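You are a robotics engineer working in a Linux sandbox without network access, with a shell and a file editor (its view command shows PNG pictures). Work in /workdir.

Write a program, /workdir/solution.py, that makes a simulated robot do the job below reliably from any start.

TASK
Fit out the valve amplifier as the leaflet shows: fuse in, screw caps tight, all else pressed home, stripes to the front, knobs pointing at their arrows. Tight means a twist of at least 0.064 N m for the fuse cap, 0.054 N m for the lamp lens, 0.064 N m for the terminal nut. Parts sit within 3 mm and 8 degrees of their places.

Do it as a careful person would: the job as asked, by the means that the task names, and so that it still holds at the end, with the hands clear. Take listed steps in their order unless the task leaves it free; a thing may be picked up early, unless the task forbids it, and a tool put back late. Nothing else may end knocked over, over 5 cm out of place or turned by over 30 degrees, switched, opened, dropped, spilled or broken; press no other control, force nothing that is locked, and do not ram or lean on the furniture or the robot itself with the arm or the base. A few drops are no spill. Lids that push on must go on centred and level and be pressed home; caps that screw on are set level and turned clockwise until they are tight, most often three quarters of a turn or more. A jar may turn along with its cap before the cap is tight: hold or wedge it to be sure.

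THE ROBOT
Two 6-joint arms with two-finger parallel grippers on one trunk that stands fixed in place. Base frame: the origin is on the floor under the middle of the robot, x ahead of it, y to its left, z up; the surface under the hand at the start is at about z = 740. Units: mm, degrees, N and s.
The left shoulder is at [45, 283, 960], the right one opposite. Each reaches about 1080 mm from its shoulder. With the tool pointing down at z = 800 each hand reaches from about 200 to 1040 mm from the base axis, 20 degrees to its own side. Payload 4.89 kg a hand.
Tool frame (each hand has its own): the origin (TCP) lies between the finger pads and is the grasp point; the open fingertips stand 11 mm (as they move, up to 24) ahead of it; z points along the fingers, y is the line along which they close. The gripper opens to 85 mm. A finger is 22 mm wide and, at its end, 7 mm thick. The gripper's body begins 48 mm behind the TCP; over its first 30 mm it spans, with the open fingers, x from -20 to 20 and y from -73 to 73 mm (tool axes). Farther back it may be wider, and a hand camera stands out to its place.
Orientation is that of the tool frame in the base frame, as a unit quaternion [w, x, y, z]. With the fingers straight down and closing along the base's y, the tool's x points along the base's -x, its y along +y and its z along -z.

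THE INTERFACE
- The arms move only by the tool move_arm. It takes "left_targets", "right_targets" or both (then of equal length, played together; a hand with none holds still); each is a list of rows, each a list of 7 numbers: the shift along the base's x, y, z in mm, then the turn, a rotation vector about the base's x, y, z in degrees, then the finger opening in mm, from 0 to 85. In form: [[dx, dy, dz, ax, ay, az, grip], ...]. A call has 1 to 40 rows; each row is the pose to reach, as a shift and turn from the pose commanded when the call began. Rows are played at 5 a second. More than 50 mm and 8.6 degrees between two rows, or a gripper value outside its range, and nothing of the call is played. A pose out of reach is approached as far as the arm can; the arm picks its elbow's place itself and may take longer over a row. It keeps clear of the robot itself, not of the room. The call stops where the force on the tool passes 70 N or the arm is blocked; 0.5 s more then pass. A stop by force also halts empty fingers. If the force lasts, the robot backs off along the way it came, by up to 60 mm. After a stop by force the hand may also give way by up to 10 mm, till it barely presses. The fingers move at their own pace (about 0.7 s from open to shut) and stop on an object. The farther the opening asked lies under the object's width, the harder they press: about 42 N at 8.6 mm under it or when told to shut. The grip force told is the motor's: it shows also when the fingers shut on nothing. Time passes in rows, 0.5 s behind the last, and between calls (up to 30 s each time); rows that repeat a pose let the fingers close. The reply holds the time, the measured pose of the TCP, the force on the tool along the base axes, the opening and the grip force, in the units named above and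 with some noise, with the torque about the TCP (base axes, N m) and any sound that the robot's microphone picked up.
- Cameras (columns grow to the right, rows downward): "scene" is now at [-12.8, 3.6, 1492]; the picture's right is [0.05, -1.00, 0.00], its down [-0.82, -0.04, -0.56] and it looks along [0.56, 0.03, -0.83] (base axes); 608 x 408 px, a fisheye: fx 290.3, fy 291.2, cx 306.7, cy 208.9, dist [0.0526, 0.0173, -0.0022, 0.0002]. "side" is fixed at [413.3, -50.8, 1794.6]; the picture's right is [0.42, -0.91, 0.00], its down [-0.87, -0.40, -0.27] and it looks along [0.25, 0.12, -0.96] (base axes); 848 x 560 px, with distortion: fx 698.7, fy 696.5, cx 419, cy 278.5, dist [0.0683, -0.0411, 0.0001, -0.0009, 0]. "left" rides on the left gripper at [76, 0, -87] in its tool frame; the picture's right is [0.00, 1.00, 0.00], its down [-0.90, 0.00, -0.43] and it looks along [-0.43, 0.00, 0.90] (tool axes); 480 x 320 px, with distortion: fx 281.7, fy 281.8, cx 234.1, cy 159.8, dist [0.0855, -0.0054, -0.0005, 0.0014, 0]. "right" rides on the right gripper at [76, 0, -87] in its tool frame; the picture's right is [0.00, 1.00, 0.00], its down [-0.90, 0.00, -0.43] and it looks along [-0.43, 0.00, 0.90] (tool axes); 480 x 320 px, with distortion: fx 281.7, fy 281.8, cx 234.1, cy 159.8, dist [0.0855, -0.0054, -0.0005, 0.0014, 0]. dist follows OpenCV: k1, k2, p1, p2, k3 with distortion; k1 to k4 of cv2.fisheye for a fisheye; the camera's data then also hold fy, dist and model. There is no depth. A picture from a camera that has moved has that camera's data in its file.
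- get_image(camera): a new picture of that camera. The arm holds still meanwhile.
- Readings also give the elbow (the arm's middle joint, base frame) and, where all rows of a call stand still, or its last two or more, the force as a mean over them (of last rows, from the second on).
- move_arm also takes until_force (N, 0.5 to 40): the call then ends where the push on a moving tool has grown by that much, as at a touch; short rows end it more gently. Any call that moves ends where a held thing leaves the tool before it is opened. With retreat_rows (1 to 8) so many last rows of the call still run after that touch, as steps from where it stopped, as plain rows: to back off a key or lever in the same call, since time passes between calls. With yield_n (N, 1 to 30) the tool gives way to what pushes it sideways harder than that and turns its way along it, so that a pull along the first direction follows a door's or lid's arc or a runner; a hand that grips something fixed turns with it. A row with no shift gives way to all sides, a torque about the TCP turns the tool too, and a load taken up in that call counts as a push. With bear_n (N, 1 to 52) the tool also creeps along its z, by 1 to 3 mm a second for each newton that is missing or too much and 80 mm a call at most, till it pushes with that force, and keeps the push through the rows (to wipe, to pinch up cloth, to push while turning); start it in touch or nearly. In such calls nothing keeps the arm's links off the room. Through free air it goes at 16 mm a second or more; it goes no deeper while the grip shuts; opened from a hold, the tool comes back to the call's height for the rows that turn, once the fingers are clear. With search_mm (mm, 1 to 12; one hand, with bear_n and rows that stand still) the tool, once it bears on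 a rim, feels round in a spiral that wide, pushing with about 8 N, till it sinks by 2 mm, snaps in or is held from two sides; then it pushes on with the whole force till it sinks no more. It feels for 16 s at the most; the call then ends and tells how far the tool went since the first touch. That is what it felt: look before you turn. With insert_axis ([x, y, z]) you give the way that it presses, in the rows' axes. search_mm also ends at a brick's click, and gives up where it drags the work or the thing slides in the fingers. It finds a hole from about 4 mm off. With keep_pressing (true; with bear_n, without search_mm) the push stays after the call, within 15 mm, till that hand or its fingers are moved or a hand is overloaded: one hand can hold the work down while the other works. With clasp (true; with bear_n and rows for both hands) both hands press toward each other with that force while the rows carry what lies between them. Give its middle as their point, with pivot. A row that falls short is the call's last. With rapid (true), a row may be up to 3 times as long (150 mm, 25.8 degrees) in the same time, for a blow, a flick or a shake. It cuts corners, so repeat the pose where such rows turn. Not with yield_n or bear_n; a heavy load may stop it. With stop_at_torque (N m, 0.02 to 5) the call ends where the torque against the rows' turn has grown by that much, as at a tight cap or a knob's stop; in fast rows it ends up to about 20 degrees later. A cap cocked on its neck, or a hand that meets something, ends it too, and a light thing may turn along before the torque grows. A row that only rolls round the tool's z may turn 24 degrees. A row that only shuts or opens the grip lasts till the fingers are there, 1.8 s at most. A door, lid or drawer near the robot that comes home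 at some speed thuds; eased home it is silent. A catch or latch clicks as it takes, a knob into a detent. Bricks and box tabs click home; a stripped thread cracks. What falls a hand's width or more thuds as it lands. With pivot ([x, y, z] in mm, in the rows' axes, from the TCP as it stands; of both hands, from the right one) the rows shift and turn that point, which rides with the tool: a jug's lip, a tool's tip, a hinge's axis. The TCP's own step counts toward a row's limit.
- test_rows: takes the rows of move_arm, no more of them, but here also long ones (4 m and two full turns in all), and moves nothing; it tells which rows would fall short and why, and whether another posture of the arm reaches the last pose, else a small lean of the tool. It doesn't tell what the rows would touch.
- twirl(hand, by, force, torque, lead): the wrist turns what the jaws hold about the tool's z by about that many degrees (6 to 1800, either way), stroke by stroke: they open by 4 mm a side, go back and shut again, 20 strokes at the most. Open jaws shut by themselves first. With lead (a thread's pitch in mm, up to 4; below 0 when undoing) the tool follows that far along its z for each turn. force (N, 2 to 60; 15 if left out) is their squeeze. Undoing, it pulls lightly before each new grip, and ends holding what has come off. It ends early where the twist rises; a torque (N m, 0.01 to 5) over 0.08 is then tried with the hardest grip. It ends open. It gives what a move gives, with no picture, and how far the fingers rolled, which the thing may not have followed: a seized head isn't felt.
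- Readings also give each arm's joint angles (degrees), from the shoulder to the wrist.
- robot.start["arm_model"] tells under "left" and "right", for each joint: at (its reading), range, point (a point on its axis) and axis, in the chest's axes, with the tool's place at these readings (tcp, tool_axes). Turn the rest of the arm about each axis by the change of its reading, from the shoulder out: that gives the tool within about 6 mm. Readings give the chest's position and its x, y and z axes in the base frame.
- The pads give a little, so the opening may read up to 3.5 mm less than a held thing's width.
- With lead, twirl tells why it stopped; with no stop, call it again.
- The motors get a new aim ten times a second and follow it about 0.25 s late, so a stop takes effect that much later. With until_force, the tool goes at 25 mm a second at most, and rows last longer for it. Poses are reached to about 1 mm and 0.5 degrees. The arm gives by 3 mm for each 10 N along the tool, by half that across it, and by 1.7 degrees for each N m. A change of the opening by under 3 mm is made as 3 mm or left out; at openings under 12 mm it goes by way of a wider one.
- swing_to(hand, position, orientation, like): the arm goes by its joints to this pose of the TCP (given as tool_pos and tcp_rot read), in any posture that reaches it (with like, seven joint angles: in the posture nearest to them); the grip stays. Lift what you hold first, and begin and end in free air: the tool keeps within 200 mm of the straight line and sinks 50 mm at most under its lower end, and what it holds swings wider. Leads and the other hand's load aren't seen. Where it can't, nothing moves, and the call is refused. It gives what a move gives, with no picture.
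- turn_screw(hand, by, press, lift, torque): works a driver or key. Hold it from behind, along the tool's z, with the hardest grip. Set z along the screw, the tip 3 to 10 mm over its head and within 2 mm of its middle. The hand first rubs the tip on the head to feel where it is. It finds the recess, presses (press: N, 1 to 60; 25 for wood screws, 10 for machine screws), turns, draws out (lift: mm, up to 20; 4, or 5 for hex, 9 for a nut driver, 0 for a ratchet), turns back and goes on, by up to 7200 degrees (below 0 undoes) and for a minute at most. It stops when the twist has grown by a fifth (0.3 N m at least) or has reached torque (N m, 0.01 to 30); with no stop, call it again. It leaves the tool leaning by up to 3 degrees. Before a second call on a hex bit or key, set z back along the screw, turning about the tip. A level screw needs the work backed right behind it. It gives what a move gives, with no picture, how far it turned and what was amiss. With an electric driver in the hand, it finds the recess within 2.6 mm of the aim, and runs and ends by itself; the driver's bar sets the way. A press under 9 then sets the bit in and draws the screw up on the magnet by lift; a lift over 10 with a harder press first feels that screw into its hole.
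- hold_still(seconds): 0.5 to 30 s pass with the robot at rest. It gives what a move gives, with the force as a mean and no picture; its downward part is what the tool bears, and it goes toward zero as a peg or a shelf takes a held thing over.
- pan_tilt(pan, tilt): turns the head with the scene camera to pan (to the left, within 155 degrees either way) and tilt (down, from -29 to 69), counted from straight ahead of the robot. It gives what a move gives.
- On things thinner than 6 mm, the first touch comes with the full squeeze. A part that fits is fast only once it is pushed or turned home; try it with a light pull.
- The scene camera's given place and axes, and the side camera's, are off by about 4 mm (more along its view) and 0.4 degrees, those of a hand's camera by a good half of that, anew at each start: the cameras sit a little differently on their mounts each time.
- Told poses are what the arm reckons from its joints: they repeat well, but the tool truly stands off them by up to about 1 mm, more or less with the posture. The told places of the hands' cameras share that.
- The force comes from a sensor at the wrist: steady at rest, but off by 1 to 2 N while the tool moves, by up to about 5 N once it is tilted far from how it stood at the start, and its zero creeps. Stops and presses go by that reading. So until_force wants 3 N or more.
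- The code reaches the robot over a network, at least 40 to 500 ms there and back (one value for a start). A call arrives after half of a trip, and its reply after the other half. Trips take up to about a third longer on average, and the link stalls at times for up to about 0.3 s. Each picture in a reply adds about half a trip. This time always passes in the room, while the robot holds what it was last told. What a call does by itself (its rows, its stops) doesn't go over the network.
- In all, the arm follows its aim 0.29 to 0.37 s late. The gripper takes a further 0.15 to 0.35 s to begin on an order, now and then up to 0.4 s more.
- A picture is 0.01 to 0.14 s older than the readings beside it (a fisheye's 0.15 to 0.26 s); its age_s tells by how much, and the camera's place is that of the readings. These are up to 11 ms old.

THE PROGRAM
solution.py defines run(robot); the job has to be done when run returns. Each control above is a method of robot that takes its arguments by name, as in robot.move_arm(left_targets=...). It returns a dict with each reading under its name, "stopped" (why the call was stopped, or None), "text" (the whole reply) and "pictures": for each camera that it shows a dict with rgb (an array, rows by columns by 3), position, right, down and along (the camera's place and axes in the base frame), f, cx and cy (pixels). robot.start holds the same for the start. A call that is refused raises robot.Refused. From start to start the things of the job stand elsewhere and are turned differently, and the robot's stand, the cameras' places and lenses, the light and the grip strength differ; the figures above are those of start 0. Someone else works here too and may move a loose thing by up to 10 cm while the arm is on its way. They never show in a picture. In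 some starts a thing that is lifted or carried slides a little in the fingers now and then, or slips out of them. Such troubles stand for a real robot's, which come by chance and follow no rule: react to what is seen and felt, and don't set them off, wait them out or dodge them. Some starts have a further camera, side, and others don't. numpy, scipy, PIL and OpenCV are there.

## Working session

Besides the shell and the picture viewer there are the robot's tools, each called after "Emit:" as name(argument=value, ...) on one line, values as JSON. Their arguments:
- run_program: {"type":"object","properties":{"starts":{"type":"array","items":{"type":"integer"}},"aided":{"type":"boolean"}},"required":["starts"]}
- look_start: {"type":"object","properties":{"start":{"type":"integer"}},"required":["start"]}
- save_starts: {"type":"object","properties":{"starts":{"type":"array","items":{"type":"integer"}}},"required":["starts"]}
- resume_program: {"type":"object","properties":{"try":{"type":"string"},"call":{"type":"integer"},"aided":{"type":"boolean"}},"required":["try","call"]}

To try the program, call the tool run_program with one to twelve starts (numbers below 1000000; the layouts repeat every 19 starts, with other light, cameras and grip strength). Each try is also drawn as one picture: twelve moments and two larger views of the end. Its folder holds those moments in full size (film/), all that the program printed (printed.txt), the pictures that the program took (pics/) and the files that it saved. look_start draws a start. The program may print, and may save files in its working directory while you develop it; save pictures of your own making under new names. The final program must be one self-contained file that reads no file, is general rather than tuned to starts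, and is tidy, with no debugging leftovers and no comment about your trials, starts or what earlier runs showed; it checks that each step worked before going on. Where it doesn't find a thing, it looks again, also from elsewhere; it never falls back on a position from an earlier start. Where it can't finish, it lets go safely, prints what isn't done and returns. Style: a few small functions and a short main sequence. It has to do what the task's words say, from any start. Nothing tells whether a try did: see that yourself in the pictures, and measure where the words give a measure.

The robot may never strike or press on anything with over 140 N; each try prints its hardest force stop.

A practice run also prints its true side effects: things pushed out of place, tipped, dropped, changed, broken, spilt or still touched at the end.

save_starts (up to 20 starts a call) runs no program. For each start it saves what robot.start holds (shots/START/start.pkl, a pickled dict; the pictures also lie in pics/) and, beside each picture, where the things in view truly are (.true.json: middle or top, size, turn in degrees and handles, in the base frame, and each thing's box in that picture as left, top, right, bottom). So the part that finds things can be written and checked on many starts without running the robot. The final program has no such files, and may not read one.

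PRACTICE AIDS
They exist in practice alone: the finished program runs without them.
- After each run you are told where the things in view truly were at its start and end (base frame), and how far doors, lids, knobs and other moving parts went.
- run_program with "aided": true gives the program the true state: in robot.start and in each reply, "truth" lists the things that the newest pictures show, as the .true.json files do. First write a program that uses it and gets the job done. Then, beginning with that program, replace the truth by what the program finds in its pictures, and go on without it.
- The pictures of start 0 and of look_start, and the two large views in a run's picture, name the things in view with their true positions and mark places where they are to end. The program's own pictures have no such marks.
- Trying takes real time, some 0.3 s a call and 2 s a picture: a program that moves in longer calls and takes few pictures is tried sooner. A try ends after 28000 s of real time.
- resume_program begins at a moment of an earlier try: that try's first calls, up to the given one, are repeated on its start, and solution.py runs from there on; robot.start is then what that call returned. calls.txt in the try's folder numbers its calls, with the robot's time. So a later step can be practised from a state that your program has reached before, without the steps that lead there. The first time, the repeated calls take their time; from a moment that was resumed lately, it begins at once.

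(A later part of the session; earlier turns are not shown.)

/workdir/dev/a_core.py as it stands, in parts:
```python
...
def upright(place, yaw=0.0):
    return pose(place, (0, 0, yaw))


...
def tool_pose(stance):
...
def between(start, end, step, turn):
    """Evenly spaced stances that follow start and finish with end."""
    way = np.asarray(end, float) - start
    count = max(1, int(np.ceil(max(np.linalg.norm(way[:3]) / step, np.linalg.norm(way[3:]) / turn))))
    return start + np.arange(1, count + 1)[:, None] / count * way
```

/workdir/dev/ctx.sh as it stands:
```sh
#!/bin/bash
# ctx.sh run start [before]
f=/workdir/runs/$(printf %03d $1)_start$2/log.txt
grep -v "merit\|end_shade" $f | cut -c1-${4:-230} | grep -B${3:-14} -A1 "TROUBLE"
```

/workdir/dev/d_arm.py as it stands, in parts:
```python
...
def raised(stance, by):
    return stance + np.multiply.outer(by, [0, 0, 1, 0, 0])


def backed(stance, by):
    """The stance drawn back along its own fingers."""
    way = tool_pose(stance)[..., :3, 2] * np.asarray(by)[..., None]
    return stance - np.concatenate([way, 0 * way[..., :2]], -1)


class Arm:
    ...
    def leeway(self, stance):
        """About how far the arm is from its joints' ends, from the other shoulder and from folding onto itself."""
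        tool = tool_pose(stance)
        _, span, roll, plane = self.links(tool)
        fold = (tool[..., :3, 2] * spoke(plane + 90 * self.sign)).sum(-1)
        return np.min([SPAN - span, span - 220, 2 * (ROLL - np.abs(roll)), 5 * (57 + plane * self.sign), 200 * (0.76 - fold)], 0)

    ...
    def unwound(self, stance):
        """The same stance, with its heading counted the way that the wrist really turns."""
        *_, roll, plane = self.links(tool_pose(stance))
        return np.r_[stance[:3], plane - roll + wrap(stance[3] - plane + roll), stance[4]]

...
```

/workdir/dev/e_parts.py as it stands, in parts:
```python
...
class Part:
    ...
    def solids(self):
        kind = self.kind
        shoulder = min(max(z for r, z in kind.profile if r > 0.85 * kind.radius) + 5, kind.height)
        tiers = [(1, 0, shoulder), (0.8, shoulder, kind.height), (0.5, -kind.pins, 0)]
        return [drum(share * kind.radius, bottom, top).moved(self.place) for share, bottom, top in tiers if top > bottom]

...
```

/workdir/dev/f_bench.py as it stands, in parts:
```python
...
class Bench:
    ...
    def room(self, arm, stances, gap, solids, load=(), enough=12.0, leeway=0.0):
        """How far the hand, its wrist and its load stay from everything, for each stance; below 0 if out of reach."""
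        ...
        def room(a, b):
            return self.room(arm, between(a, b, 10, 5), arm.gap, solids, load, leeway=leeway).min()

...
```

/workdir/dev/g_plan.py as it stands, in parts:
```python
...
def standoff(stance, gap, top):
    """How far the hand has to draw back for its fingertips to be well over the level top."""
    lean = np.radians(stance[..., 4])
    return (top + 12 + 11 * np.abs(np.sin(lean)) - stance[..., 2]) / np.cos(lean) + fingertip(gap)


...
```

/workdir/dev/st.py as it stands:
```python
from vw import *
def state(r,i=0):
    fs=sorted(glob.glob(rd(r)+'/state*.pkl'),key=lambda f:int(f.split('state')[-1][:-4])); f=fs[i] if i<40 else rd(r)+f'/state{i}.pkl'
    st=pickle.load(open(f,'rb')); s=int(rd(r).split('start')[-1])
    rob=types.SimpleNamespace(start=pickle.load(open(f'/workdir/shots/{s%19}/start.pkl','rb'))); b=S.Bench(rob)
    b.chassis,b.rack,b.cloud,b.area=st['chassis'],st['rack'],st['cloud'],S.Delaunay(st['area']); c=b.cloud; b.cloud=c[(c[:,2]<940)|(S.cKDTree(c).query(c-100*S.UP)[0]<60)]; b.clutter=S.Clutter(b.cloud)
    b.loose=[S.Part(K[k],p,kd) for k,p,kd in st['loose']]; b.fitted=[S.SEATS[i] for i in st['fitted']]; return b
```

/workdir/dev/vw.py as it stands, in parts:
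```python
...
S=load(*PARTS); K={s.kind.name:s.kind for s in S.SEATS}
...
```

Emit:
run_program(starts=[130,137,138,139,140,141,142,143,144,145,146,147], aided=true)

```text
start 130: the program ran to its end; ended at 2276 s after 932 calls; force stops 0; side effects: none; picture: runs/036_start130/film.png
truly, at the start (base frame, mm): amplifier chassis middle [777.0, 58.0, 793.0], turned 96.0 degrees; cartridge fuse middle [595.0, 334.0, 760.0], turned 90.0 degrees; output valve middle [805.0, 266.0, 807.0], turned 90.0 degrees; output valve middle [805.0, 334.0, 807.0], turned 90.0 degrees; rectifier valve middle [735.0, 266.0, 796.0], turned 90.0 degrees; driver valve middle [595.0, 266.0, 780.0], turned 90.0 degrees; driver valve middle [665.0, 266.0, 780.0], turned 90.0 degrees; filter capacitor middle [573.0, 4.0, 754.0], turned 27.0 degrees; filter capacitor middle [933.0, 330.0, 754.0], turned -141.0 degrees; screening can middle [591.0, -238.0, 755.0], turned -54.0 degrees; screening can middle [920.0, -228.0, 755.0], turned -4.0 degrees; pointer knob middle [728.0, -186.0, 748.0], turned -73.0 degrees; pointer knob middle [842.0, -238.0, 748.0], turned -80.0 degrees; pointer knob middle [560.0, -144.0, 748.0], turned -57.0 degrees; fuse cap middle [738.0, -130.0, 753.0], turned -121.0 degrees; lamp lens middle [632.0, 83.0, 749.0], turned 122.0 degrees
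truly, at the end (base frame, mm): amplifier chassis middle [777.0, 58.0, 793.0], turned 96.0 degrees; cartridge fuse middle [851.0, -64.0, 808.0], turned 13.0 degrees; output valve middle [772.0, 146.0, 837.0], turned -84.0 degrees; output valve middle [789.0, -29.0, 837.0], turned -84.0 degrees; rectifier valve middle [720.0, 52.0, 826.0], turned -84.0 degrees; driver valve middle [783.0, 29.0, 810.0], turned 6.0 degrees; driver valve middle [777.0, 87.0, 810.0], turned 6.0 degrees; filter capacitor middle [724.0, 5.0, 812.0], turned -84.0 degrees; filter capacitor middle [715.0, 100.0, 812.0], turned -84.0 degrees; screening can middle [783.0, 29.0, 819.0], turned -174.0 degrees; screening can middle [777.0, 87.0, 819.0], turned -37.0 degrees; pointer knob middle [839.0, 64.0, 801.0], turned 95.0 degrees; pointer knob middle [835.0, 106.0, 801.0], turned 96.0 degrees; pointer knob middle [843.0, 22.0, 801.0], turned 96.0 degrees; fuse cap middle [851.0, -63.0, 815.0], turned -53.0 degrees; lamp lens middle [847.0, -23.0, 803.0], turned 87.0 degrees
Looking again: the capacitor left the fingers.
The amplifier is fitted out.

start 137: the program ran to its end; ended at 2059 s after 770 calls; force stops 0; side effects: none; picture: runs/036_start137/film.png
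truly, at the start (base frame, mm): amplifier chassis middle [640.0, 95.0, 793.0], turned -90.0 degrees; cartridge fuse middle [496.0, 373.0, 760.0], turned 87.0 degrees; output valve middle [703.0, 295.0, 807.0], turned 87.0 degrees; output valve middle [706.0, 363.0, 807.0], turned 87.0 degrees; rectifier valve middle [633.0, 298.0, 796.0], turned 87.0 degrees; driver valve middle [493.0, 305.0, 780.0], turned 87.0 degrees; driver valve middle [563.0, 301.0, 780.0], turned 87.0 degrees; filter capacitor middle [413.0, 366.0, 754.0], turned 163.0 degrees; filter capacitor middle [473.0, 75.0, 754.0], turned -73.0 degrees; screening can middle [508.0, -114.0, 755.0], turned -87.0 degrees; screening can middle [443.0, -88.0, 755.0], turned -104.0 degrees; pointer knob middle [636.0, -97.0, 748.0], turned 56.0 degrees; pointer knob middle [696.0, -179.0, 748.0], turned -102.0 degrees; pointer knob middle [590.0, -136.0, 748.0], turned -106.0 degrees; fuse cap middle [499.0, -178.0, 753.0], turned -104.0 degrees; lamp lens middle [687.0, -137.0, 749.0], turned -94.0 degrees
truly, at the end (base frame, mm): amplifier chassis middle [640.0, 95.0, 793.0], turned -90.0 degrees; cartridge fuse middle [578.0, 223.0, 808.0], turned 60.0 degrees; output valve middle [637.0, 183.0, 837.0], turned 90.0 degrees; output valve middle [637.0, 7.0, 837.0], turned 90.0 degrees; rectifier valve middle [698.0, 95.0, 826.0], turned 90.0 degrees; driver valve middle [637.0, 124.0, 810.0], turned -180.0 degrees; driver valve middle [637.0, 66.0, 810.0], turned 0.0 degrees; filter capacitor middle [698.0, 143.0, 812.0], turned 90.0 degrees; filter capacitor middle [698.0, 47.0, 812.0], turned 90.0 degrees; screening can middle [637.0, 66.0, 819.0], turned 106.0 degrees; screening can middle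 [637.0, 124.0, 819.0], turned -91.0 degrees; pointer knob middle [578.0, 95.0, 801.0], turned -89.0 degrees; pointer knob middle [578.0, 53.0, 801.0], turned -90.0 degrees; pointer knob middle [578.0, 137.0, 801.0], turned -89.0 degrees; fuse cap middle [577.0, 223.0, 815.0], turned 50.0 degrees; lamp lens middle [578.0, 182.0, 803.0], turned 163.0 degrees
The amplifier is fitted out.

start 138: the program ran to its end; ended at 2582 s after 1025 calls; force stops 0; side effects: none; picture: runs/036_start138/film.png
truly, at the start (base frame, mm): amplifier chassis middle [690.0, 95.0, 793.0], turned -90.0 degrees; cartridge fuse middle [584.0, 384.0, 760.0], turned 90.0 degrees; output valve middle [794.0, 316.0, 807.0], turned 90.0 degrees; output valve middle [794.0, 384.0, 807.0], turned 90.0 degrees; rectifier valve middle [724.0, 316.0, 796.0], turned 90.0 degrees; driver valve middle [584.0, 316.0, 780.0], turned 90.0 degrees; driver valve middle [654.0, 316.0, 780.0], turned 90.0 degrees; filter capacitor middle [478.0, 327.0, 754.0], turned 27.0 degrees; filter capacitor middle [479.0, 191.0, 754.0], turned 43.0 degrees; screening can middle [629.0, -265.0, 755.0], turned 71.0 degrees; screening can middle [761.0, -130.0, 755.0], turned 87.0 degrees; pointer knob middle [699.0, -85.0, 748.0], turned -92.0 degrees; pointer knob middle [706.0, -152.0, 748.0], turned -92.0 degrees; pointer knob middle [664.0, -156.0, 748.0], turned -91.0 degrees; fuse cap middle [557.0, -191.0, 753.0], turned -99.0 degrees; lamp lens middle [616.0, -124.0, 749.0], turned -53.0 degrees
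truly, at the end (base frame, mm): amplifier chassis middle [690.0, 95.0, 793.0], turned -90.0 degrees; cartridge fuse middle [628.0, 223.0, 808.0], turned 60.0 degrees; output valve middle [687.0, 183.0, 837.0], turned 90.0 degrees; output valve middle [687.0, 7.0, 837.0], turned 90.0 degrees; rectifier valve middle [749.0, 95.0, 826.0], turned 90.0 degrees; driver valve middle [687.0, 124.0, 810.0], turned 0.0 degrees; driver valve middle [687.0, 66.0, 810.0], turned -180.0 degrees; filter capacitor middle [748.0, 143.0, 812.0], turned 90.0 degrees; filter capacitor middle [748.0, 47.0, 812.0], turned 90.0 degrees; screening can middle [687.0, 124.0, 819.0], turned -93.0 degrees; screening can middle [687.0, 66.0, 819.0], turned 145.0 degrees; pointer knob middle [628.0, 95.0, 801.0], turned -91.0 degrees; pointer knob middle [628.0, 53.0, 801.0], turned -90.0 degrees; pointer knob middle [628.0, 137.0, 801.0], turned -89.0 degrees; fuse cap middle [628.0, 223.0, 815.0], turned -81.0 degrees; lamp lens middle [628.0, 182.0, 803.0], turned 22.0 degrees
Looking again: the fingers met something on their way to the screening can.
Looking again: the fingers met something on their way to the screening can.
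Looking again: the fingers met something on their way to the screening can.
The amplifier is fitted out.

start 139: the program ran to its end; ended at 2421 s after 997 calls; force stops 0; side effects: none; picture: runs/036_start139/film.png
truly, at the start (base frame, mm): amplifier chassis middle [765.0, -103.0, 793.0], turned -172.0 degrees; cartridge fuse middle [631.0, 180.0, 760.0], turned 90.0 degrees; output valve middle [842.0, 114.0, 807.0], turned 90.0 degrees; output valve middle [841.0, 182.0, 807.0], turned 90.0 degrees; rectifier valve middle [772.0, 113.0, 796.0], turned 90.0 degrees; driver valve middle [632.0, 112.0, 780.0], turned 90.0 degrees; driver valve middle [702.0, 113.0, 780.0], turned 90.0 degrees; filter capacitor middle [974.0, 192.0, 754.0], turned 94.0 degrees; filter capacitor middle [562.0, -31.0, 754.0], turned 36.0 degrees; screening can middle [588.0, -263.0, 755.0], turned -39.0 degrees; screening can middle [854.0, -328.0, 755.0], turned 77.0 degrees; pointer knob middle [692.0, -247.0, 748.0], turned -61.0 degrees; pointer knob middle [927.0, -352.0, 748.0], turned -67.0 degrees; pointer knob middle [788.0, -354.0, 748.0], turned -60.0 degrees; fuse cap middle [747.0, -448.0, 749.0], turned 84.0 degrees; lamp lens middle [576.0, -348.0, 749.0], turned 44.0 degrees
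truly, at the end (base frame, mm): amplifier chassis middle [765.0, -103.0, 793.0], turned -172.0 degrees; cartridge fuse middle [883.0, -24.0, 808.0], turned 83.0 degrees; output valve middle [678.0, -112.0, 837.0], turned 8.0 degrees; output valve middle [852.0, -87.0, 837.0], turned 8.0 degrees; rectifier valve middle [773.0, -160.0, 826.0], turned 8.0 degrees; driver valve middle [793.0, -96.0, 810.0], turned 8.0 degrees; driver valve middle [736.0, -104.0, 810.0], turned 8.0 degrees; filter capacitor middle [726.0, -167.0, 812.0], turned 8.0 degrees; filter capacitor middle [821.0, -153.0, 812.0], turned 8.0 degrees; screening can middle [793.0, -96.0, 819.0], turned -97.0 degrees; screening can middle [736.0, -104.0, 819.0], turned -80.0 degrees; pointer knob middle [798.0, -35.0, 801.0], turned -172.0 degrees; pointer knob middle [715.0, -47.0, 801.0], turned -172.0 degrees; pointer knob middle [756.0, -41.0, 801.0], turned -172.0 degrees; fuse cap middle [883.0, -23.0, 815.0], turned 26.0 degrees; lamp lens middle [842.0, -29.0, 803.0], turned 104.0 degrees
Looking again: the lamp lens is not where it was seen.
The amplifier is fitted out.

start 140: the program ran to its end; ended at 2091 s after 857 calls; force stops 0; side effects: none; picture: runs/036_start140/film.png
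truly, at the start (base frame, mm): amplifier chassis middle [690.0, 95.0, 793.0], turned -90.0 degrees; cartridge fuse middle [565.0, 368.0, 760.0], turned 88.0 degrees; output valve middle [772.0, 291.0, 807.0], turned 88.0 degrees; output valve middle [775.0, 359.0, 807.0], turned 88.0 degrees; rectifier valve middle [702.0, 294.0, 796.0], turned 88.0 degrees; driver valve middle [563.0, 300.0, 780.0], turned 88.0 degrees; driver valve middle [632.0, 297.0, 780.0], turned 88.0 degrees; filter capacitor middle [478.0, 357.0, 754.0], turned 129.0 degrees; filter capacitor middle [485.0, 44.0, 754.0], turned -180.0 degrees; screening can middle [783.0, -158.0, 755.0], turned -13.0 degrees; screening can middle [545.0, -290.0, 755.0], turned 139.0 degrees; pointer knob middle [705.0, -124.0, 748.0], turned -110.0 degrees; pointer knob middle [560.0, -138.0, 748.0], turned 105.0 degrees; pointer knob middle [556.0, -11.0, 748.0], turned -102.0 degrees; fuse cap middle [545.0, -189.0, 753.0], turned -74.0 degrees; lamp lens middle [547.0, 32.0, 749.0], turned -38.0 degrees
truly, at the end (base frame, mm): amplifier chassis middle [690.0, 95.0, 793.0], turned -90.0 degrees; cartridge fuse middle [628.0, 223.0, 808.0], turned 0.0 degrees; output valve middle [687.0, 183.0, 837.0], turned 90.0 degrees; output valve middle [687.0, 7.0, 837.0], turned 90.0 degrees; rectifier valve middle [749.0, 95.0, 826.0], turned 90.0 degrees; driver valve middle [687.0, 124.0, 810.0], turned 180.0 degrees; driver valve middle [687.0, 66.0, 810.0], turned 180.0 degrees; filter capacitor middle [748.0, 143.0, 812.0], turned 90.0 degrees; filter capacitor middle [748.0, 47.0, 812.0], turned 90.0 degrees; screening can middle [687.0, 66.0, 819.0], turned -104.0 degrees; screening can middle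 [687.0, 124.0, 819.0], turned -91.0 degrees; pointer knob middle [628.0, 53.0, 801.0], turned -90.0 degrees; pointer knob middle [628.0, 95.0, 801.0], turned -90.0 degrees; pointer knob middle [628.0, 137.0, 801.0], turned -91.0 degrees; fuse cap middle [628.0, 223.0, 815.0], turned 20.0 degrees; lamp lens middle [628.0, 182.0, 803.0], turned 128.0 degrees
Looking again: the knob left the fingers.
The amplifier is fitted out.

start 141: the program ran to its end; ended at 2133 s after 867 calls; force stops 0; side effects: none; picture: runs/036_start141/film.png
truly, at the start (base frame, mm): amplifier chassis middle [645.0, 0.0, 793.0], turned -159.0 degrees; cartridge fuse middle [545.0, 284.0, 760.0], turned 90.0 degrees; output valve middle [755.0, 216.0, 807.0], turned 90.0 degrees; output valve middle [755.0, 284.0, 807.0], turned 90.0 degrees; rectifier valve middle [685.0, 216.0, 796.0], turned 90.0 degrees; driver valve middle [545.0, 216.0, 780.0], turned 90.0 degrees; driver valve middle [615.0, 216.0, 780.0], turned 90.0 degrees; filter capacitor middle [549.0, 165.0, 754.0], turned -100.0 degrees; filter capacitor middle [624.0, 170.0, 753.0], turned -90.0 degrees; screening can middle [530.0, -252.0, 755.0], turned 18.0 degrees; screening can middle [788.0, -246.0, 755.0], turned -117.0 degrees; pointer knob middle [780.0, -172.0, 748.0], turned 147.0 degrees; pointer knob middle [733.0, -170.0, 748.0], turned -93.0 degrees; pointer knob middle [714.0, -255.0, 748.0], turned -97.0 degrees; fuse cap middle [591.0, -212.0, 753.0], turned -103.0 degrees; lamp lens middle [551.0, -193.0, 749.0], turned -21.0 degrees
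truly, at the end (base frame, mm): amplifier chassis middle [645.0, 0.0, 793.0], turned -159.0 degrees; cartridge fuse middle [742.0, 104.0, 808.0], turned 22.0 degrees; output valve middle [562.0, -28.0, 837.0], turned 21.0 degrees; output valve middle [726.0, 34.0, 837.0], turned 21.0 degrees; rectifier valve middle [666.0, -54.0, 826.0], turned 21.0 degrees; driver valve middle [671.0, 13.0, 810.0], turned 111.0 degrees; driver valve middle [617.0, -7.0, 810.0], turned -69.0 degrees; filter capacitor middle [710.0, -37.0, 812.0], turned 21.0 degrees; filter capacitor middle [621.0, -71.0, 812.0], turned 21.0 degrees; screening can middle [671.0, 13.0, 819.0], turned -70.0 degrees; screening can middle [617.0, -7.0, 819.0], turned -71.0 degrees; pointer knob middle [584.0, 43.0, 801.0], turned -160.0 degrees; pointer knob middle [623.0, 58.0, 801.0], turned -158.0 degrees; pointer knob middle [662.0, 73.0, 801.0], turned -158.0 degrees; fuse cap middle [742.0, 104.0, 815.0], turned -169.0 degrees; lamp lens middle [704.0, 89.0, 803.0], turned -44.0 degrees
The amplifier is fitted out.

start 142: the program ran to its end; ended at 2153 s after 874 calls; force stops 0; side effects: none; picture: runs/036_start142/film.png
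truly, at the start (base frame, mm): amplifier chassis middle [562.0, 34.0, 793.0], turned -157.0 degrees; cartridge fuse middle [485.0, 318.0, 760.0], turned 89.0 degrees; output valve middle [694.0, 247.0, 807.0], turned 89.0 degrees; output valve middle [695.0, 315.0, 807.0], turned 89.0 degrees; rectifier valve middle [624.0, 248.0, 796.0], turned 89.0 degrees; driver valve middle [484.0, 250.0, 780.0], turned 89.0 degrees; driver valve middle [554.0, 249.0, 780.0], turned 89.0 degrees; filter capacitor middle [437.0, 214.0, 753.0], turned -128.0 degrees; filter capacitor middle [767.0, 308.0, 754.0], turned 0.0 degrees; screening can middle [716.0, -233.0, 755.0], turned -175.0 degrees; screening can middle [524.0, -320.0, 755.0], turned 129.0 degrees; pointer knob middle [640.0, -178.0, 748.0], turned 21.0 degrees; pointer knob middle [633.0, -237.0, 748.0], turned -88.0 degrees; pointer knob middle [528.0, -194.0, 748.0], turned 130.0 degrees; fuse cap middle [535.0, -140.0, 753.0], turned -85.0 degrees; lamp lens middle [763.0, -57.0, 749.0], turned -158.0 degrees
truly, at the end (base frame, mm): amplifier chassis middle [562.0, 34.0, 793.0], turned -157.0 degrees; cartridge fuse middle [656.0, 141.0, 808.0], turned 83.0 degrees; output valve middle [642.0, 71.0, 837.0], turned 23.0 degrees; output valve middle [480.0, 3.0, 837.0], turned 23.0 degrees; rectifier valve middle [585.0, -19.0, 826.0], turned 23.0 degrees; driver valve middle [588.0, 48.0, 810.0], turned -67.0 degrees; driver valve middle [534.0, 25.0, 810.0], turned 23.0 degrees; filter capacitor middle [629.0, -1.0, 812.0], turned 23.0 degrees; filter capacitor middle [540.0, -38.0, 812.0], turned 23.0 degrees; screening can middle [534.0, 26.0, 819.0], turned 159.0 degrees; screening can middle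 [588.0, 48.0, 819.0], turned 175.0 degrees; pointer knob middle [499.0, 75.0, 801.0], turned -157.0 degrees; pointer knob middle [538.0, 91.0, 801.0], turned -155.0 degrees; pointer knob middle [577.0, 107.0, 801.0], turned -157.0 degrees; fuse cap middle [656.0, 141.0, 815.0], turned -84.0 degrees; lamp lens middle [618.0, 125.0, 803.0], turned -163.0 degrees
Looking again: the fuse cap is not where it was seen.
The amplifier is fitted out.

start 143: the program ran to its end; ended at 2262 s after 923 calls; force stops 0; side effects: none; picture: runs/036_start143/film.png
truly, at the start (base frame, mm): amplifier chassis middle [640.0, -55.0, 793.0], turned -90.0 degrees; cartridge fuse middle [495.0, 234.0, 760.0], turned 90.0 degrees; output valve middle [705.0, 166.0, 807.0], turned 90.0 degrees; output valve middle [705.0, 234.0, 807.0], turned 90.0 degrees; rectifier valve middle [635.0, 166.0, 796.0], turned 90.0 degrees; driver valve middle [495.0, 166.0, 780.0], turned 90.0 degrees; driver valve middle [565.0, 166.0, 780.0], turned 90.0 degrees; filter capacitor middle [459.0, -7.0, 754.0], turned -151.0 degrees; filter capacitor middle [490.0, 71.0, 754.0], turned -44.0 degrees; screening can middle [457.0, -132.0, 755.0], turned -174.0 degrees; screening can middle [495.0, -249.0, 755.0], turned -139.0 degrees; pointer knob middle [713.0, -277.0, 748.0], turned -84.0 degrees; pointer knob middle [667.0, -287.0, 748.0], turned -93.0 degrees; pointer knob middle [556.0, -254.0, 748.0], turned -88.0 degrees; fuse cap middle [498.0, -374.0, 749.0], turned 80.0 degrees; lamp lens middle [766.0, -165.0, 749.0], turned -67.0 degrees
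truly, at the end (base frame, mm): amplifier chassis middle [640.0, -55.0, 793.0], turned -90.0 degrees; cartridge fuse middle [578.0, 73.0, 808.0], turned 61.0 degrees; output valve middle [637.0, -143.0, 837.0], turned 90.0 degrees; output valve middle [637.0, 33.0, 837.0], turned 90.0 degrees; rectifier valve middle [698.0, -55.0, 826.0], turned 90.0 degrees; driver valve middle [637.0, -26.0, 810.0], turned 0.0 degrees; driver valve middle [637.0, -84.0, 810.0], turned 90.0 degrees; filter capacitor middle [698.0, -7.0, 812.0], turned 90.0 degrees; filter capacitor middle [698.0, -103.0, 812.0], turned 90.0 degrees; screening can middle [637.0, -26.0, 819.0], turned 166.0 degrees; screening can middle [637.0, -84.0, 819.0], turned 91.0 degrees; pointer knob middle [578.0, -97.0, 801.0], turned -89.0 degrees; pointer knob middle [578.0, -55.0, 801.0], turned -90.0 degrees; pointer knob middle [578.0, -13.0, 801.0], turned -89.0 degrees; fuse cap middle [578.0, 73.0, 815.0], turned -162.0 degrees; lamp lens middle [578.0, 32.0, 803.0], turned -65.0 degrees
Looking again: the fingers did not close on the black nut.
The amplifier is fitted out.

start 144: the program ran to its end; ended at 2099 s after 689 calls; force stops 0; side effects: none; picture: runs/036_start144/film.png
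truly, at the start (base frame, mm): amplifier chassis middle [708.0, -57.0, 793.0], turned -92.0 degrees; cartridge fuse middle [545.0, 234.0, 760.0], turned 90.0 degrees; output valve middle [755.0, 166.0, 807.0], turned 90.0 degrees; output valve middle [755.0, 234.0, 807.0], turned 90.0 degrees; rectifier valve middle [685.0, 166.0, 796.0], turned 90.0 degrees; driver valve middle [545.0, 166.0, 780.0], turned 90.0 degrees; driver valve middle [615.0, 166.0, 780.0], turned 90.0 degrees; filter capacitor middle [504.0, 27.0, 754.0], turned 126.0 degrees; filter capacitor middle [462.0, 165.0, 754.0], turned -169.0 degrees; screening can middle [544.0, -190.0, 755.0], turned 58.0 degrees; screening can middle [779.0, -300.0, 755.0], turned 140.0 degrees; pointer knob middle [708.0, -279.0, 748.0], turned -73.0 degrees; pointer knob middle [577.0, -321.0, 748.0], turned -129.0 degrees; pointer knob middle [691.0, -328.0, 748.0], turned -83.0 degrees; fuse cap middle [632.0, -314.0, 753.0], turned -104.0 degrees; lamp lens middle [506.0, -49.0, 749.0], turned -107.0 degrees
truly, at the end (base frame, mm): amplifier chassis middle [708.0, -57.0, 793.0], turned -92.0 degrees; cartridge fuse middle [650.0, 73.0, 808.0], turned 133.0 degrees; output valve middle [755.0, 166.0, 807.0], turned 90.0 degrees; output valve middle [755.0, 234.0, 807.0], turned 90.0 degrees; rectifier valve middle [685.0, 166.0, 796.0], turned 90.0 degrees; driver valve middle [706.0, -28.0, 810.0], turned 88.0 degrees; driver valve middle [704.0, -85.0, 810.0], turned 88.0 degrees; filter capacitor middle [764.0, -107.0, 812.0], turned 88.0 degrees; filter capacitor middle [768.0, -11.0, 812.0], turned 88.0 degrees; screening can middle [706.0, -28.0, 819.0], turned 177.0 degrees; screening can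 middle [615.0, -304.0, 769.0], turned -173.0 degrees; pointer knob middle [644.0, -97.0, 801.0], turned -92.0 degrees; pointer knob middle [647.0, -13.0, 801.0], turned -91.0 degrees; pointer knob middle [646.0, -55.0, 801.0], turned -92.0 degrees; fuse cap middle [650.0, 73.0, 815.0], turned -148.0 degrees; lamp lens middle [649.0, 32.0, 803.0], turned -137.0 degrees
Looking again: no free way for the right arm.
Looking again: no free way for the right arm.
Looking again: no free way for the right arm.
Looking again: no free way for the right arm.
Looking again: no free way for the right arm.
Looking again: no free way for the right arm.
Looking again: no free way for the right arm.
Looking again: no free way for the right arm.
dev stop

start 145: the program ran to its end; ended at 2113 s after 797 calls; force stops 0; side effects: none; picture: runs/036_start145/film.png
truly, at the start (base frame, mm): amplifier chassis middle [685.0, 72.0, 793.0], turned -91.0 degrees; cartridge fuse middle [545.0, 334.0, 760.0], turned 90.0 degrees; output valve middle [755.0, 266.0, 807.0], turned 90.0 degrees; output valve middle [755.0, 334.0, 807.0], turned 90.0 degrees; rectifier valve middle [685.0, 266.0, 796.0], turned 90.0 degrees; driver valve middle [545.0, 266.0, 780.0], turned 90.0 degrees; driver valve middle [615.0, 266.0, 780.0], turned 90.0 degrees; filter capacitor middle [521.0, 16.0, 754.0], turned 82.0 degrees; filter capacitor middle [456.0, 139.0, 753.0], turned 97.0 degrees; screening can middle [525.0, -93.0, 755.0], turned -99.0 degrees; screening can middle [764.0, -154.0, 755.0], turned -36.0 degrees; pointer knob middle [559.0, -179.0, 748.0], turned -82.0 degrees; pointer knob middle [695.0, -201.0, 748.0], turned -86.0 degrees; pointer knob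 middle [630.0, -189.0, 748.0], turned 25.0 degrees; fuse cap middle [690.0, -241.0, 753.0], turned -84.0 degrees; lamp lens middle [563.0, -292.0, 749.0], turned -81.0 degrees
truly, at the end (base frame, mm): amplifier chassis middle [685.0, 72.0, 793.0], turned -91.0 degrees; cartridge fuse middle [625.0, 201.0, 808.0], turned 13.0 degrees; output valve middle [684.0, 160.0, 837.0], turned 89.0 degrees; output valve middle [681.0, -16.0, 837.0], turned 89.0 degrees; rectifier valve middle [743.0, 71.0, 826.0], turned 89.0 degrees; driver valve middle [683.0, 101.0, 810.0], turned 179.0 degrees; driver valve middle [682.0, 43.0, 810.0], turned 179.0 degrees; filter capacitor middle [742.0, 23.0, 812.0], turned 89.0 degrees; filter capacitor middle [744.0, 119.0, 812.0], turned 89.0 degrees; screening can middle [683.0, 101.0, 819.0], turned -180.0 degrees; screening can middle [681.0, 43.0, 819.0], turned 146.0 degrees; pointer knob middle [624.0, 115.0, 801.0], turned -90.0 degrees; pointer knob middle [622.0, 31.0, 801.0], turned -90.0 degrees; pointer knob middle [623.0, 73.0, 801.0], turned -90.0 degrees; fuse cap middle [626.0, 201.0, 815.0], turned 5.0 degrees; lamp lens middle [625.0, 160.0, 803.0], turned -21.0 degrees
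The amplifier is fitted out.

start 146: the program ran to its end; ended at 2152 s after 784 calls; force stops 0; side effects: none; picture: runs/036_start146/film.png
truly, at the start (base frame, mm): amplifier chassis middle [740.0, 45.0, 793.0], turned -90.0 degrees; cartridge fuse middle [629.0, 325.0, 760.0], turned 91.0 degrees; output valve middle [839.0, 259.0, 807.0], turned 91.0 degrees; output valve middle [839.0, 327.0, 807.0], turned 91.0 degrees; rectifier valve middle [769.0, 258.0, 796.0], turned 91.0 degrees; driver valve middle [630.0, 257.0, 780.0], turned 91.0 degrees; driver valve middle [699.0, 258.0, 780.0], turned 91.0 degrees; filter capacitor middle [557.0, 135.0, 754.0], turned -102.0 degrees; filter capacitor middle [542.0, 311.0, 754.0], turned 122.0 degrees; screening can middle [624.0, -171.0, 755.0], turned -98.0 degrees; screening can middle [570.0, 43.0, 755.0], turned 143.0 degrees; pointer knob middle [743.0, -184.0, 748.0], turned -159.0 degrees; pointer knob middle [747.0, -231.0, 748.0], turned -83.0 degrees; pointer knob middle [578.0, -111.0, 748.0], turned -93.0 degrees; fuse cap middle [757.0, -141.0, 753.0], turned -121.0 degrees; lamp lens middle [802.0, -165.0, 749.0], turned -85.0 degrees
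truly, at the end (base frame, mm): amplifier chassis middle [740.0, 45.0, 793.0], turned -90.0 degrees; cartridge fuse middle [678.0, 173.0, 808.0], turned 30.0 degrees; output valve middle [738.0, -43.0, 837.0], turned 90.0 degrees; output valve middle [737.0, 133.0, 837.0], turned 90.0 degrees; rectifier valve middle [798.0, 45.0, 826.0], turned 90.0 degrees; driver valve middle [737.0, 74.0, 810.0], turned -180.0 degrees; driver valve middle [737.0, 16.0, 810.0], turned 90.0 degrees; filter capacitor middle [798.0, -3.0, 812.0], turned 90.0 degrees; filter capacitor middle [798.0, 93.0, 812.0], turned 90.0 degrees; screening can middle [737.0, 16.0, 819.0], turned -58.0 degrees; screening can middle [737.0, 74.0, 819.0], turned -89.0 degrees; pointer knob middle [678.0, 45.0, 801.0], turned -91.0 degrees; pointer knob middle [678.0, 3.0, 801.0], turned -89.0 degrees; pointer knob middle [678.0, 87.0, 801.0], turned -89.0 degrees; fuse cap middle [678.0, 173.0, 815.0], turned -27.0 degrees; lamp lens middle [678.0, 132.0, 803.0], turned 158.0 degrees
The amplifier is fitted out.

start 147: the program ran to its end; ended at 2184 s after 800 calls; force stops 0; side effects: none; picture: runs/036_start147/film.png
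truly, at the start (base frame, mm): amplifier chassis middle [711.0, 57.0, 793.0], turned 99.0 degrees; cartridge fuse middle [545.0, 334.0, 760.0], turned 90.0 degrees; output valve middle [755.0, 266.0, 807.0], turned 90.0 degrees; output valve middle [755.0, 334.0, 807.0], turned 90.0 degrees; rectifier valve middle [685.0, 266.0, 796.0], turned 90.0 degrees; driver valve middle [545.0, 266.0, 780.0], turned 90.0 degrees; driver valve middle [615.0, 266.0, 780.0], turned 90.0 degrees; filter capacitor middle [479.0, 98.0, 754.0], turned 22.0 degrees; filter capacitor middle [491.0, 233.0, 754.0], turned 24.0 degrees; screening can middle [618.0, -324.0, 755.0], turned -136.0 degrees; screening can middle [523.0, -133.0, 755.0], turned -123.0 degrees; pointer knob middle [809.0, -150.0, 748.0], turned -101.0 degrees; pointer knob middle [672.0, -196.0, 748.0], turned 175.0 degrees; pointer knob middle [676.0, -138.0, 748.0], turned -85.0 degrees; fuse cap middle [499.0, -227.0, 753.0], turned -63.0 degrees; lamp lens middle [526.0, -19.0, 749.0], turned -78.0 degrees
truly, at the end (base frame, mm): amplifier chassis middle [711.0, 57.0, 793.0], turned 99.0 degrees; cartridge fuse middle [793.0, -59.0, 808.0], turned 54.0 degrees; output valve middle [728.0, -30.0, 837.0], turned -81.0 degrees; output valve middle [700.0, 144.0, 837.0], turned -81.0 degrees; rectifier valve middle [654.0, 48.0, 826.0], turned -81.0 degrees; driver valve middle [719.0, 29.0, 810.0], turned -81.0 degrees; driver valve middle [709.0, 86.0, 810.0], turned 99.0 degrees; filter capacitor middle [662.0, 0.0, 812.0], turned -81.0 degrees; filter capacitor middle [646.0, 95.0, 812.0], turned -81.0 degrees; screening can middle [709.0, 86.0, 819.0], turned 118.0 degrees; screening can middle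 [719.0, 29.0, 819.0], turned 25.0 degrees; pointer knob middle [766.0, 108.0, 801.0], turned 99.0 degrees; pointer knob middle [779.0, 25.0, 801.0], turned 100.0 degrees; pointer knob middle [772.0, 67.0, 801.0], turned 100.0 degrees; fuse cap middle [793.0, -60.0, 815.0], turned -142.0 degrees; lamp lens middle [786.0, -19.0, 803.0], turned -81.0 degrees
The amplifier is fitted out.
```

```bash
cd /workdir; dev/ctx.sh 36 144 12 200 | head -24; echo; dev/ctx.sh 36 138 7 170 | grep -v "last reply\|pattern"; echo; dev/ctx.sh 36 140 6 200; echo;  dev/ctx.sh 36 143 5 200; grep "survey ->" runs/036_start143/log.txt | cut -c1-420
```

```text
 652   2023   is_home -> True screening can [706.  -28.1 819. ] S-2 q0.29 | err [ -0.   -0.1 -70. ] dyaw 91 tilt 0
 652   2023  fill =========== 13 screening can real 1323 cpu 91
 652   2023   find_bottom 
 662   2045    refit -> screening can [ 777.2 -299.2  755. ] L139 q0.44 | err [-1.8  0.8  0. ] yaw 140 tilt 90 n163
 662   2045    pattern -> -0.06
 662   2045    pattern -> 0.281
 662   2045   find_bottom -> screening can [ 777.2 -299.2  755. ] L-41 q0.53 | err [-1.8  0.8  0. ] yaw 140 tilt 90
 662   2045   take_hold right [ 797.9 -316.9  769.9  -40.6  -25. ] w30 o44 c26.1 to [ 615. -305.  740.]
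 665   2053    refit -> screening can [ 779.1 -300.5  755. ] L-40 q0.61 | err [ 0.1 -0.5  0. ] yaw 140 tilt 90 n72
 669   2063   set_down [ 600.1 -306.1  796.     4.4   65. ]
 673   2072    sink -> 6.3 F4 [ 600.7 -305.8  796.3    4.4   65.1] [0.1, 0.8, -0.4]
 675   2077   take_hold right [ 615.6 -304.7  793.4  289.4    0. ] w30 o44 c6.1 to [703.7 -85.4 790. ]
 675   2077  TROUBLE no free way for the right arm ['run', 'fill_all', 'fill', 'advance', 'take_hold', 'travel', 'route']
 675   2077  last reply: t: 2076.9 left_tool_pos: [280.3, 640.0, 1079.7] left_tcp_rot: [-0.001, -0.175, 0.985, 0.002] left_contact_force: [0.6, 0.9, 0.6] left_moment: [-0.13, 0.08, 0.03] left_finger_g
 675   2077  let_go 
 677   2082  survey 
 677   2082  TROUBLE no free way for the right arm ['run', 'survey', 'park', 'travel', 'route']
 677   2082  last reply: t: 2082.3 left_tool_pos: [280.3, 640.0, 1079.7] left_tcp_rot: [-0.001, -0.175, 0.985, 0.002] left_contact_force: [0.6, 0.9, 0.5] left_moment: [-0.14, 0.09, 0.02] left_finger_g
 677   2082  let_go 
 679   2085  survey 
 679   2085  TROUBLE no free way for the right arm ['run', 'survey', 'park', 'travel', 'route']
 679   2085  last reply: t: 2085.2 left_tool_pos: [280.3, 640.0, 1079.7] left_tcp_rot: [-0.001, -0.175, 0.985, 0.002] left_contact_force: [0.6, 1.1, 0.3] left_moment: [-0.15, 0.09, 0.03] left_finger_g
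 679   2085  let_go 
 681   2088  survey 

 665   1862   find_bottom 
 675   1881    refit -> screening can [ 760.7 -127.9  755. ] L87 q0.42 | err [-0.3  2.1  0. ] yaw 87 tilt 90 n142
 675   1881   find_bottom -> screening can [ 760.7 -127.9  755. ] L-93 q0.41 | err [-0.3  2.1  0. ] yaw 87 tilt 90
 675   1881   take_hold right [ 759.4 -154.2  766.9  -92.7  -45. ] w30 o44 c12.8 to [ 615. -155.  740.]
 680   1895    refit -> screening can [ 760.8 -130.1  755. ] L-93 q0.52 | err [-0.2 -0.1  0. ] yaw 87 tilt 90 n74
 682   1901  TROUBLE the fingers met something on their way to the screening can ['run', 'fill_all', 'fill', 'advance', 'take_hold']
--
 737   1984   find_bottom 
 747   2009    refit -> screening can [ 760.8 -127.7  755. ] L87 q0.46 | err [-0.2  2.3  0. ] yaw 87 tilt 90 n144
 747   2009   find_bottom -> screening can [ 760.8 -127.7  755. ] L-93 q0.43 | err [-0.2  2.3  0. ] yaw 87 tilt 90
 747   2009   take_hold right [ 759.5 -154.   766.9   87.1   45. ] w30 o44 c12.8 to [ 615. -155.  740.]
 754   2028    refit -> screening can [ 760.7 -128.5  755. ] L-93 q0.57 | err [-0.3  1.5  0. ] yaw 87 tilt 90 n54
 756   2034  TROUBLE the fingers met something on their way to the screening can ['run', 'fill_all', 'fill', 'advance', 'take_hold']
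--
 810   2116   find_bottom 
 819   2139    refit -> screening can [ 773.  -128.5  755. ] L87 q0.40 | err [0.  1.5 0. ] yaw -3 tilt 90 n163
 819   2139   find_bottom -> screening can [ 773.  -128.5  755. ] L-93 q0.43 | err [0.  1.5 0. ] yaw -3 tilt 90
 819   2139   take_hold right [ 771.5 -160.6  766.9   87.3   45. ] w30 o37 c33.6 to [ 615. -155.  740.]
 826   2156    refit -> screening can [ 773.  -128.5  755. ] L-93 q0.58 | err [-0.   1.5  0. ] yaw -3 tilt 90 n54
 827   2161  TROUBLE the fingers met something on their way to the screening can ['run', 'fill_all', 'fill', 'advance', 'take_hold']

 386   1196    mark_in -> 1.44 -11.8
 386   1196   take_hold left [555.2 -11.1 768.   33.2   0. ] w22 o36 c9.8 to [627.3 136.5 792.5]
 389   1200    refit -> knob [554.8 -11.3 748. ] S-12 q0.60 | err [-1.2 -0.3  0. ] dyaw 0 tilt 0 n61
 389   1200    mark_in -> 1.39 1.8
 392   1206   install 
 393   1207    STOP stopped in row 3 (left hand): the held thing left the tool; the commanded pose is now the measured one
 393   1207  TROUBLE the knob left the fingers ['run', 'fill_all', 'fill', 'advance', 'install', 'travel', 'glide', 'play', 'play', 'follow']
 393   1207  last reply: t: 1206.9 left_tool_pos: [554.8, -10.8, 857.3] left_tcp_rot: [0.001, -0.287, 0.958, -0.003] left_contact_force: [-1.4, -0.9, 0.7] left_moment: [0.13, -0.21, -0.01] left_finger

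 270    597    refit -> black nut [ 457.3 -363.8  748. ] S0 q0.18 n61
 274    603    refit -> black nut [ 457.7 -365.1  748. ] S0 q0.23 n51
 274    603   take_hold right [ 457.7 -365.1  768.2  270.     0. ] w15 o29 c10.6 to [ 578.6 -182.9  795.7]
 277    608    refit -> black nut [ 456.4 -364.3  748. ] S0 q0.18 n60
 280    612    refit -> black nut [ 459.9 -364.1  748. ] S0 q0.23 n46
 286    622  TROUBLE the fingers did not close on the black nut ['run', 'fill_all', 'fill', 'advance', 'take_hold']
 286    622  last reply: t: 621.5 left_tool_pos: [279.6, 640.0, 1080.5] left_tcp_rot: [0.0, -0.173, 0.985, 0.003] left_contact_force: [0.2, 0.0, -0.8] left_moment: [-0.01, 0.04, -0.02] left_finger_gap
 136    176  survey -> chassis [640.2 -54.7] -89.8 rack [599.9 200. ] 0.1 cloud 59237 red nut 761,-224 0.79*0.62; black nut 456,-362 0.63*0.69; knob 713,-277 0.61*0.61; lamp lens 765,-165 0.71*0.50; knob 667,-286 0.60*0.56; knob 556,-254 0.56*0.58; can 457,-131L 0.56*0.47; capacitor 462,-12L 0.45*0.55; can 495,-248L 0.50*0.49; capacitor 493,76L 0.44*0.47; fuse cap 500,-374L 0.45*0.39
 346    702  survey -> chassis [639.9 -54.7] -90.0 rack [599.8 200. ] 0.1 cloud 59237 red nut 760,-224 0.80*0.64; black nut 443,-292 0.68*0.67; knob 713,-277 0.61*0.61; knob 667,-287 0.60*0.57; knob 557,-254 0.56*0.57; can 457,-132L 0.57*0.50; capacitor 462,-12L 0.46*0.60; capacitor 493,75L 0.46*0.51; can 491,-244L 0.50*0.31
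```

```bash
cd /workdir/dev; cat > t63.py <<'E'
from st import *
B=state('36:144',652)
p=[p for p in B.loose if p.kind is S.CAN][0]; p.place=S.upright((615.6,-304.7,740))
arm=B.arms[1]
st=np.array([600.7,-305.8,796.3,4.4,65.1]); st=S.backed(st,S.standoff(st,39,p.top)); print(st)
sol=B.solids()
for b in (0,40,80,120):
  s=S.backed(st,b)
  print(b,s.round(),arm.leeway(s).round(1),[ (h,arm.leeway(S.raised(s,h-s[2])).round().item(),B.room(arm,S.raised(s,h-s[2])[None],39,sol,leeway=-100).round().item()) for h in range(850,1130,45)])
arm.tool=S.tool_pose(st); arm.gap=39
g=np.array([615.6,-304.7,793.4,289.4,0]); g=S.backed(g,S.standoff(g,44,p.top))
print(arm.unwound(g),arm.stance)
for h in (940,1000,1100):
  a=S.raised(arm.stance,h-st[2]); b=arm.unwound(S.raised(g,h-g[2])); w=S.between(a,b,10,25); print(arm.leeway(w).round(), B.room(arm,w,39,sol,leeway=-100).round())
E
python t63.py; sed -n 1,60p c_things.py
```

```text
[ 529.48 -311.28  829.46    4.4    65.1 ]
0 [ 529. -311.  829.    4.   65.] 2.1 [(850, -8.0, 12.0), (895, -25.0, 12.0), (940, -32.0, 12.0), (985, -29.0, 12.0), (1030, -15.0, 12.0), (1075, 6.0, 12.0), (1120, 34.0, 12.0)]
40 [ 493. -314.  846.    4.   65.] -42.0 [(850, -44.0, 7.0), (895, -65.0, 7.0), (940, -74.0, 7.0), (985, -69.0, 7.0), (1030, -53.0, 7.0), (1075, -27.0, 12.0), (1120, 6.0, 12.0)]
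80 [ 457. -317.  863.    4.   65.] -88.0 [(850, -79.0, -38.0), (895, -106.0, -99.0), (940, -118.0, -99.0), (985, -112.0, -99.0), (1030, -89.0, -38.0), (1075, -57.0, -19.0), (1120, -20.0, 12.0)]
120 [ 421. -320.  880.    4.   65.] -137.1 [(850, -112.0, -99.0), (895, -149.0, -99.0), (940, -170.0, -99.0), (985, -157.0, -99.0), (1030, -123.0, -99.0), (1075, -82.0, -27.0), (1120, -40.0, 12.0)]
[ 615.6  -304.7   831.84  -70.6     0.  ] [ 529.48 -311.28  829.46    4.4    65.1 ]
[ -2.  35.  76.  83.  85.  95. 110. 130. 152.] [12. 12. 12. 12. 12. 12. 12. 12. 12.]
[ 12.  55.  91.  83.  85.  95. 110. 130. 152.] [12. 12. 12. 12. 12. 12. 12. 12. 12.]
[ 64. 110.  91.  83.  85.  95. 110. 130. 152.] [12. 12. 12. 12. 12. 12. 12. 12. 12.]


# ---------------------------------------------------------------- the chassis and the rack

PLATE_MOVES = SLIDING * [[1], [1], [0.4]]
BENCH = (300, -650), (1100, 650)
DECK = 50.0
SHELF = 20.0
CIRCLE = np.arange(7.5, 360, 15)
RINGS = [(-88, -3, 20), (88, -3, 20), (0, 58, 19), (-48, 58, 15), (48, 58, 15)]
DECK_RINGS = np.vstack([arc((x, y, DECK), r, CIRCLE, shade) for x, y, outer in RINGS
                        for r, shade in ((outer, 1), (11.7, -1))])
DECK_MARKS = np.vstack([DECK_RINGS, polygon(rectangle(149.5, 89.5, DECK), 12, -1)])
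CHASSIS = [box((-150, -90, 0), (150, 90, DECK)), drum(9, DECK, 72, -128, -62), drum(9, DECK, 61, -87, -62),
           *(drum(4, DECK, 65, x, -62) for x in (-42, 0, 42)), *(drum(5, DECK, 68, x, -62) for x in (87, 128)),
           *(drum(13, DECK, 57, x, -3) for x in (-29, 29)),
           *(box((side * 82, 47, DECK), (side * 146, 74, 106)) for side in (-1, 1)),
           *(box((side * 89, 33, DECK), (side * 139, 88, 100)) for side in (-1, 1))]
RACK = box((-135, -62.5, 0), (135, 62.5, SHELF))
RACK_HOLES = [(-35, 34, SHELF), (35, 34, SHELF)]
RACK_MARKS = np.vstack([polygon(rectangle(135, 62.5, SHELF), 6), *(arc(hole, 8, np.arange(0, 360, 8)) for hole in RACK_HOLES)])


def find_plate(views, marks, former, solids=()):
    """The pose of a thing on the table whose level top carries these marks, or None. It turns little from a former pose."""
    grid = level_grid(*BENCH, TABLE + marks[0, 2], 2.5)
    yaws, least = (np.arange(0, 360, 2), 0.4) if former is None else (bearing(former[:3, 0]) + np.arange(-40, 41, 2), 0.3)
    for place, score in sightings(edge_field(views, grid, solids), grid, marks, yaws, 1):
        if score > least:
            return fit(views, lambda eye: marks, nudged(place, -marks[0, 2] * SHIFTS[2]), PLATE_MOVES, 6, solids)[0]


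def calibrate(views, chassis):
    """Find how the camera sits on its hand from views of the deck from all round; returns the chassis's pose."""
    arm, free = views[0].arm, np.vstack([SLIDING, SHIFTS[2]]) * [[1], [1], [0.3], [1]]
    for reach in (9, 2, 0):
        seen = [fit([view], lambda eye: DECK_MARKS, chassis, free, reach) for view in views]
        traces = [Trace(view, DECK_RINGS, place, 0, None) for view, (place, quality, _) in zip(views, seen) if quality > 0.4]
        edges = [(t, *t.nearest(1.2)) for t in traces if len(t.points) > 20]
        if len(edges) < 4:
            raise Trouble("the deck did not show well enough to set up a camera")

        def guess(x, start=upright([*chassis[:2, 3], TABLE], bearing(chassis[:3, 0]))):
            return MOUNT @ pose(x[:3], x[3:6]), nudged(start, np.r_[x[6:9], 0, 0, x[9]])

        def misfit(x):
            mount, place = guess(x)
            off = np.concatenate([(((t.view.project(carry(place, t.local), mount) - t.uv) * t.normal).sum(1) - offset)
                                  * strength for t, offset, strength in edges])
            return np.r_[off / np.sqrt(1 + np.abs(off) / 0.3), x[:3] / 5, x[3:6] / 0.6, x[8] / 2]

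        arm.mount, chassis = guess(least_squares(misfit, np.zeros(10)).x)
    return chassis
```

```bash
cd /workdir/dev; grep -A1 "TROUBLE" ../runs/036_start138/log.txt | grep "last reply" | cut -c1-400; python vw.py 36:138 672 675 680 754 826 over=0 size=0 sc=1 cols=3
```

```text
 682   1901  last reply: t: 1901.3 left_tool_pos: [280.1, 639.1, 1080.2] left_tcp_rot: [-0.003, -0.173, 0.985, 0.002] left_contact_force: [-0.2, -0.2, -0.2] left_moment: [0.02, -0.05, 0.03] left_finger_gap: 85.2 left_grip_force: 0.0 left_joint angles: [-70.1, -29.8, 0.0, 120.8, 91.0, 90.4, -50.2] left_elbow: [-5.2, 218.8, 1
 756   2034  last reply: t: 2033.9 left_tool_pos: [280.0, 640.5, 1079.1] left_tcp_rot: [-0.002, -0.172, 0.985, -0.001] left_contact_force: [0.3, -0.2, -0.5] left_moment: [0.02, 0.02, 0.01] left_finger_gap: 85.2 left_grip_force: 0.1 left_joint angles: [-70.4, -29.5, 0.0, 120.7, 90.9, 90.1, -50.6] left_elbow: [-3.9, 219.9, 13
 827   2161  last reply: t: 2161.4 left_tool_pos: [279.7, 640.2, 1080.5] left_tcp_rot: [0.001, -0.173, 0.985, 0.001] left_contact_force: [-0.3, -0.4, -0.6] left_moment: [0.04, -0.04, 0.0] left_finger_gap: 85.2 left_grip_force: 0.2 left_joint angles: [-70.6, -29.9, 0.0, 120.8, 91.1, 90.0, -50.7] left_elbow: [-3.9, 218.0, 132
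```

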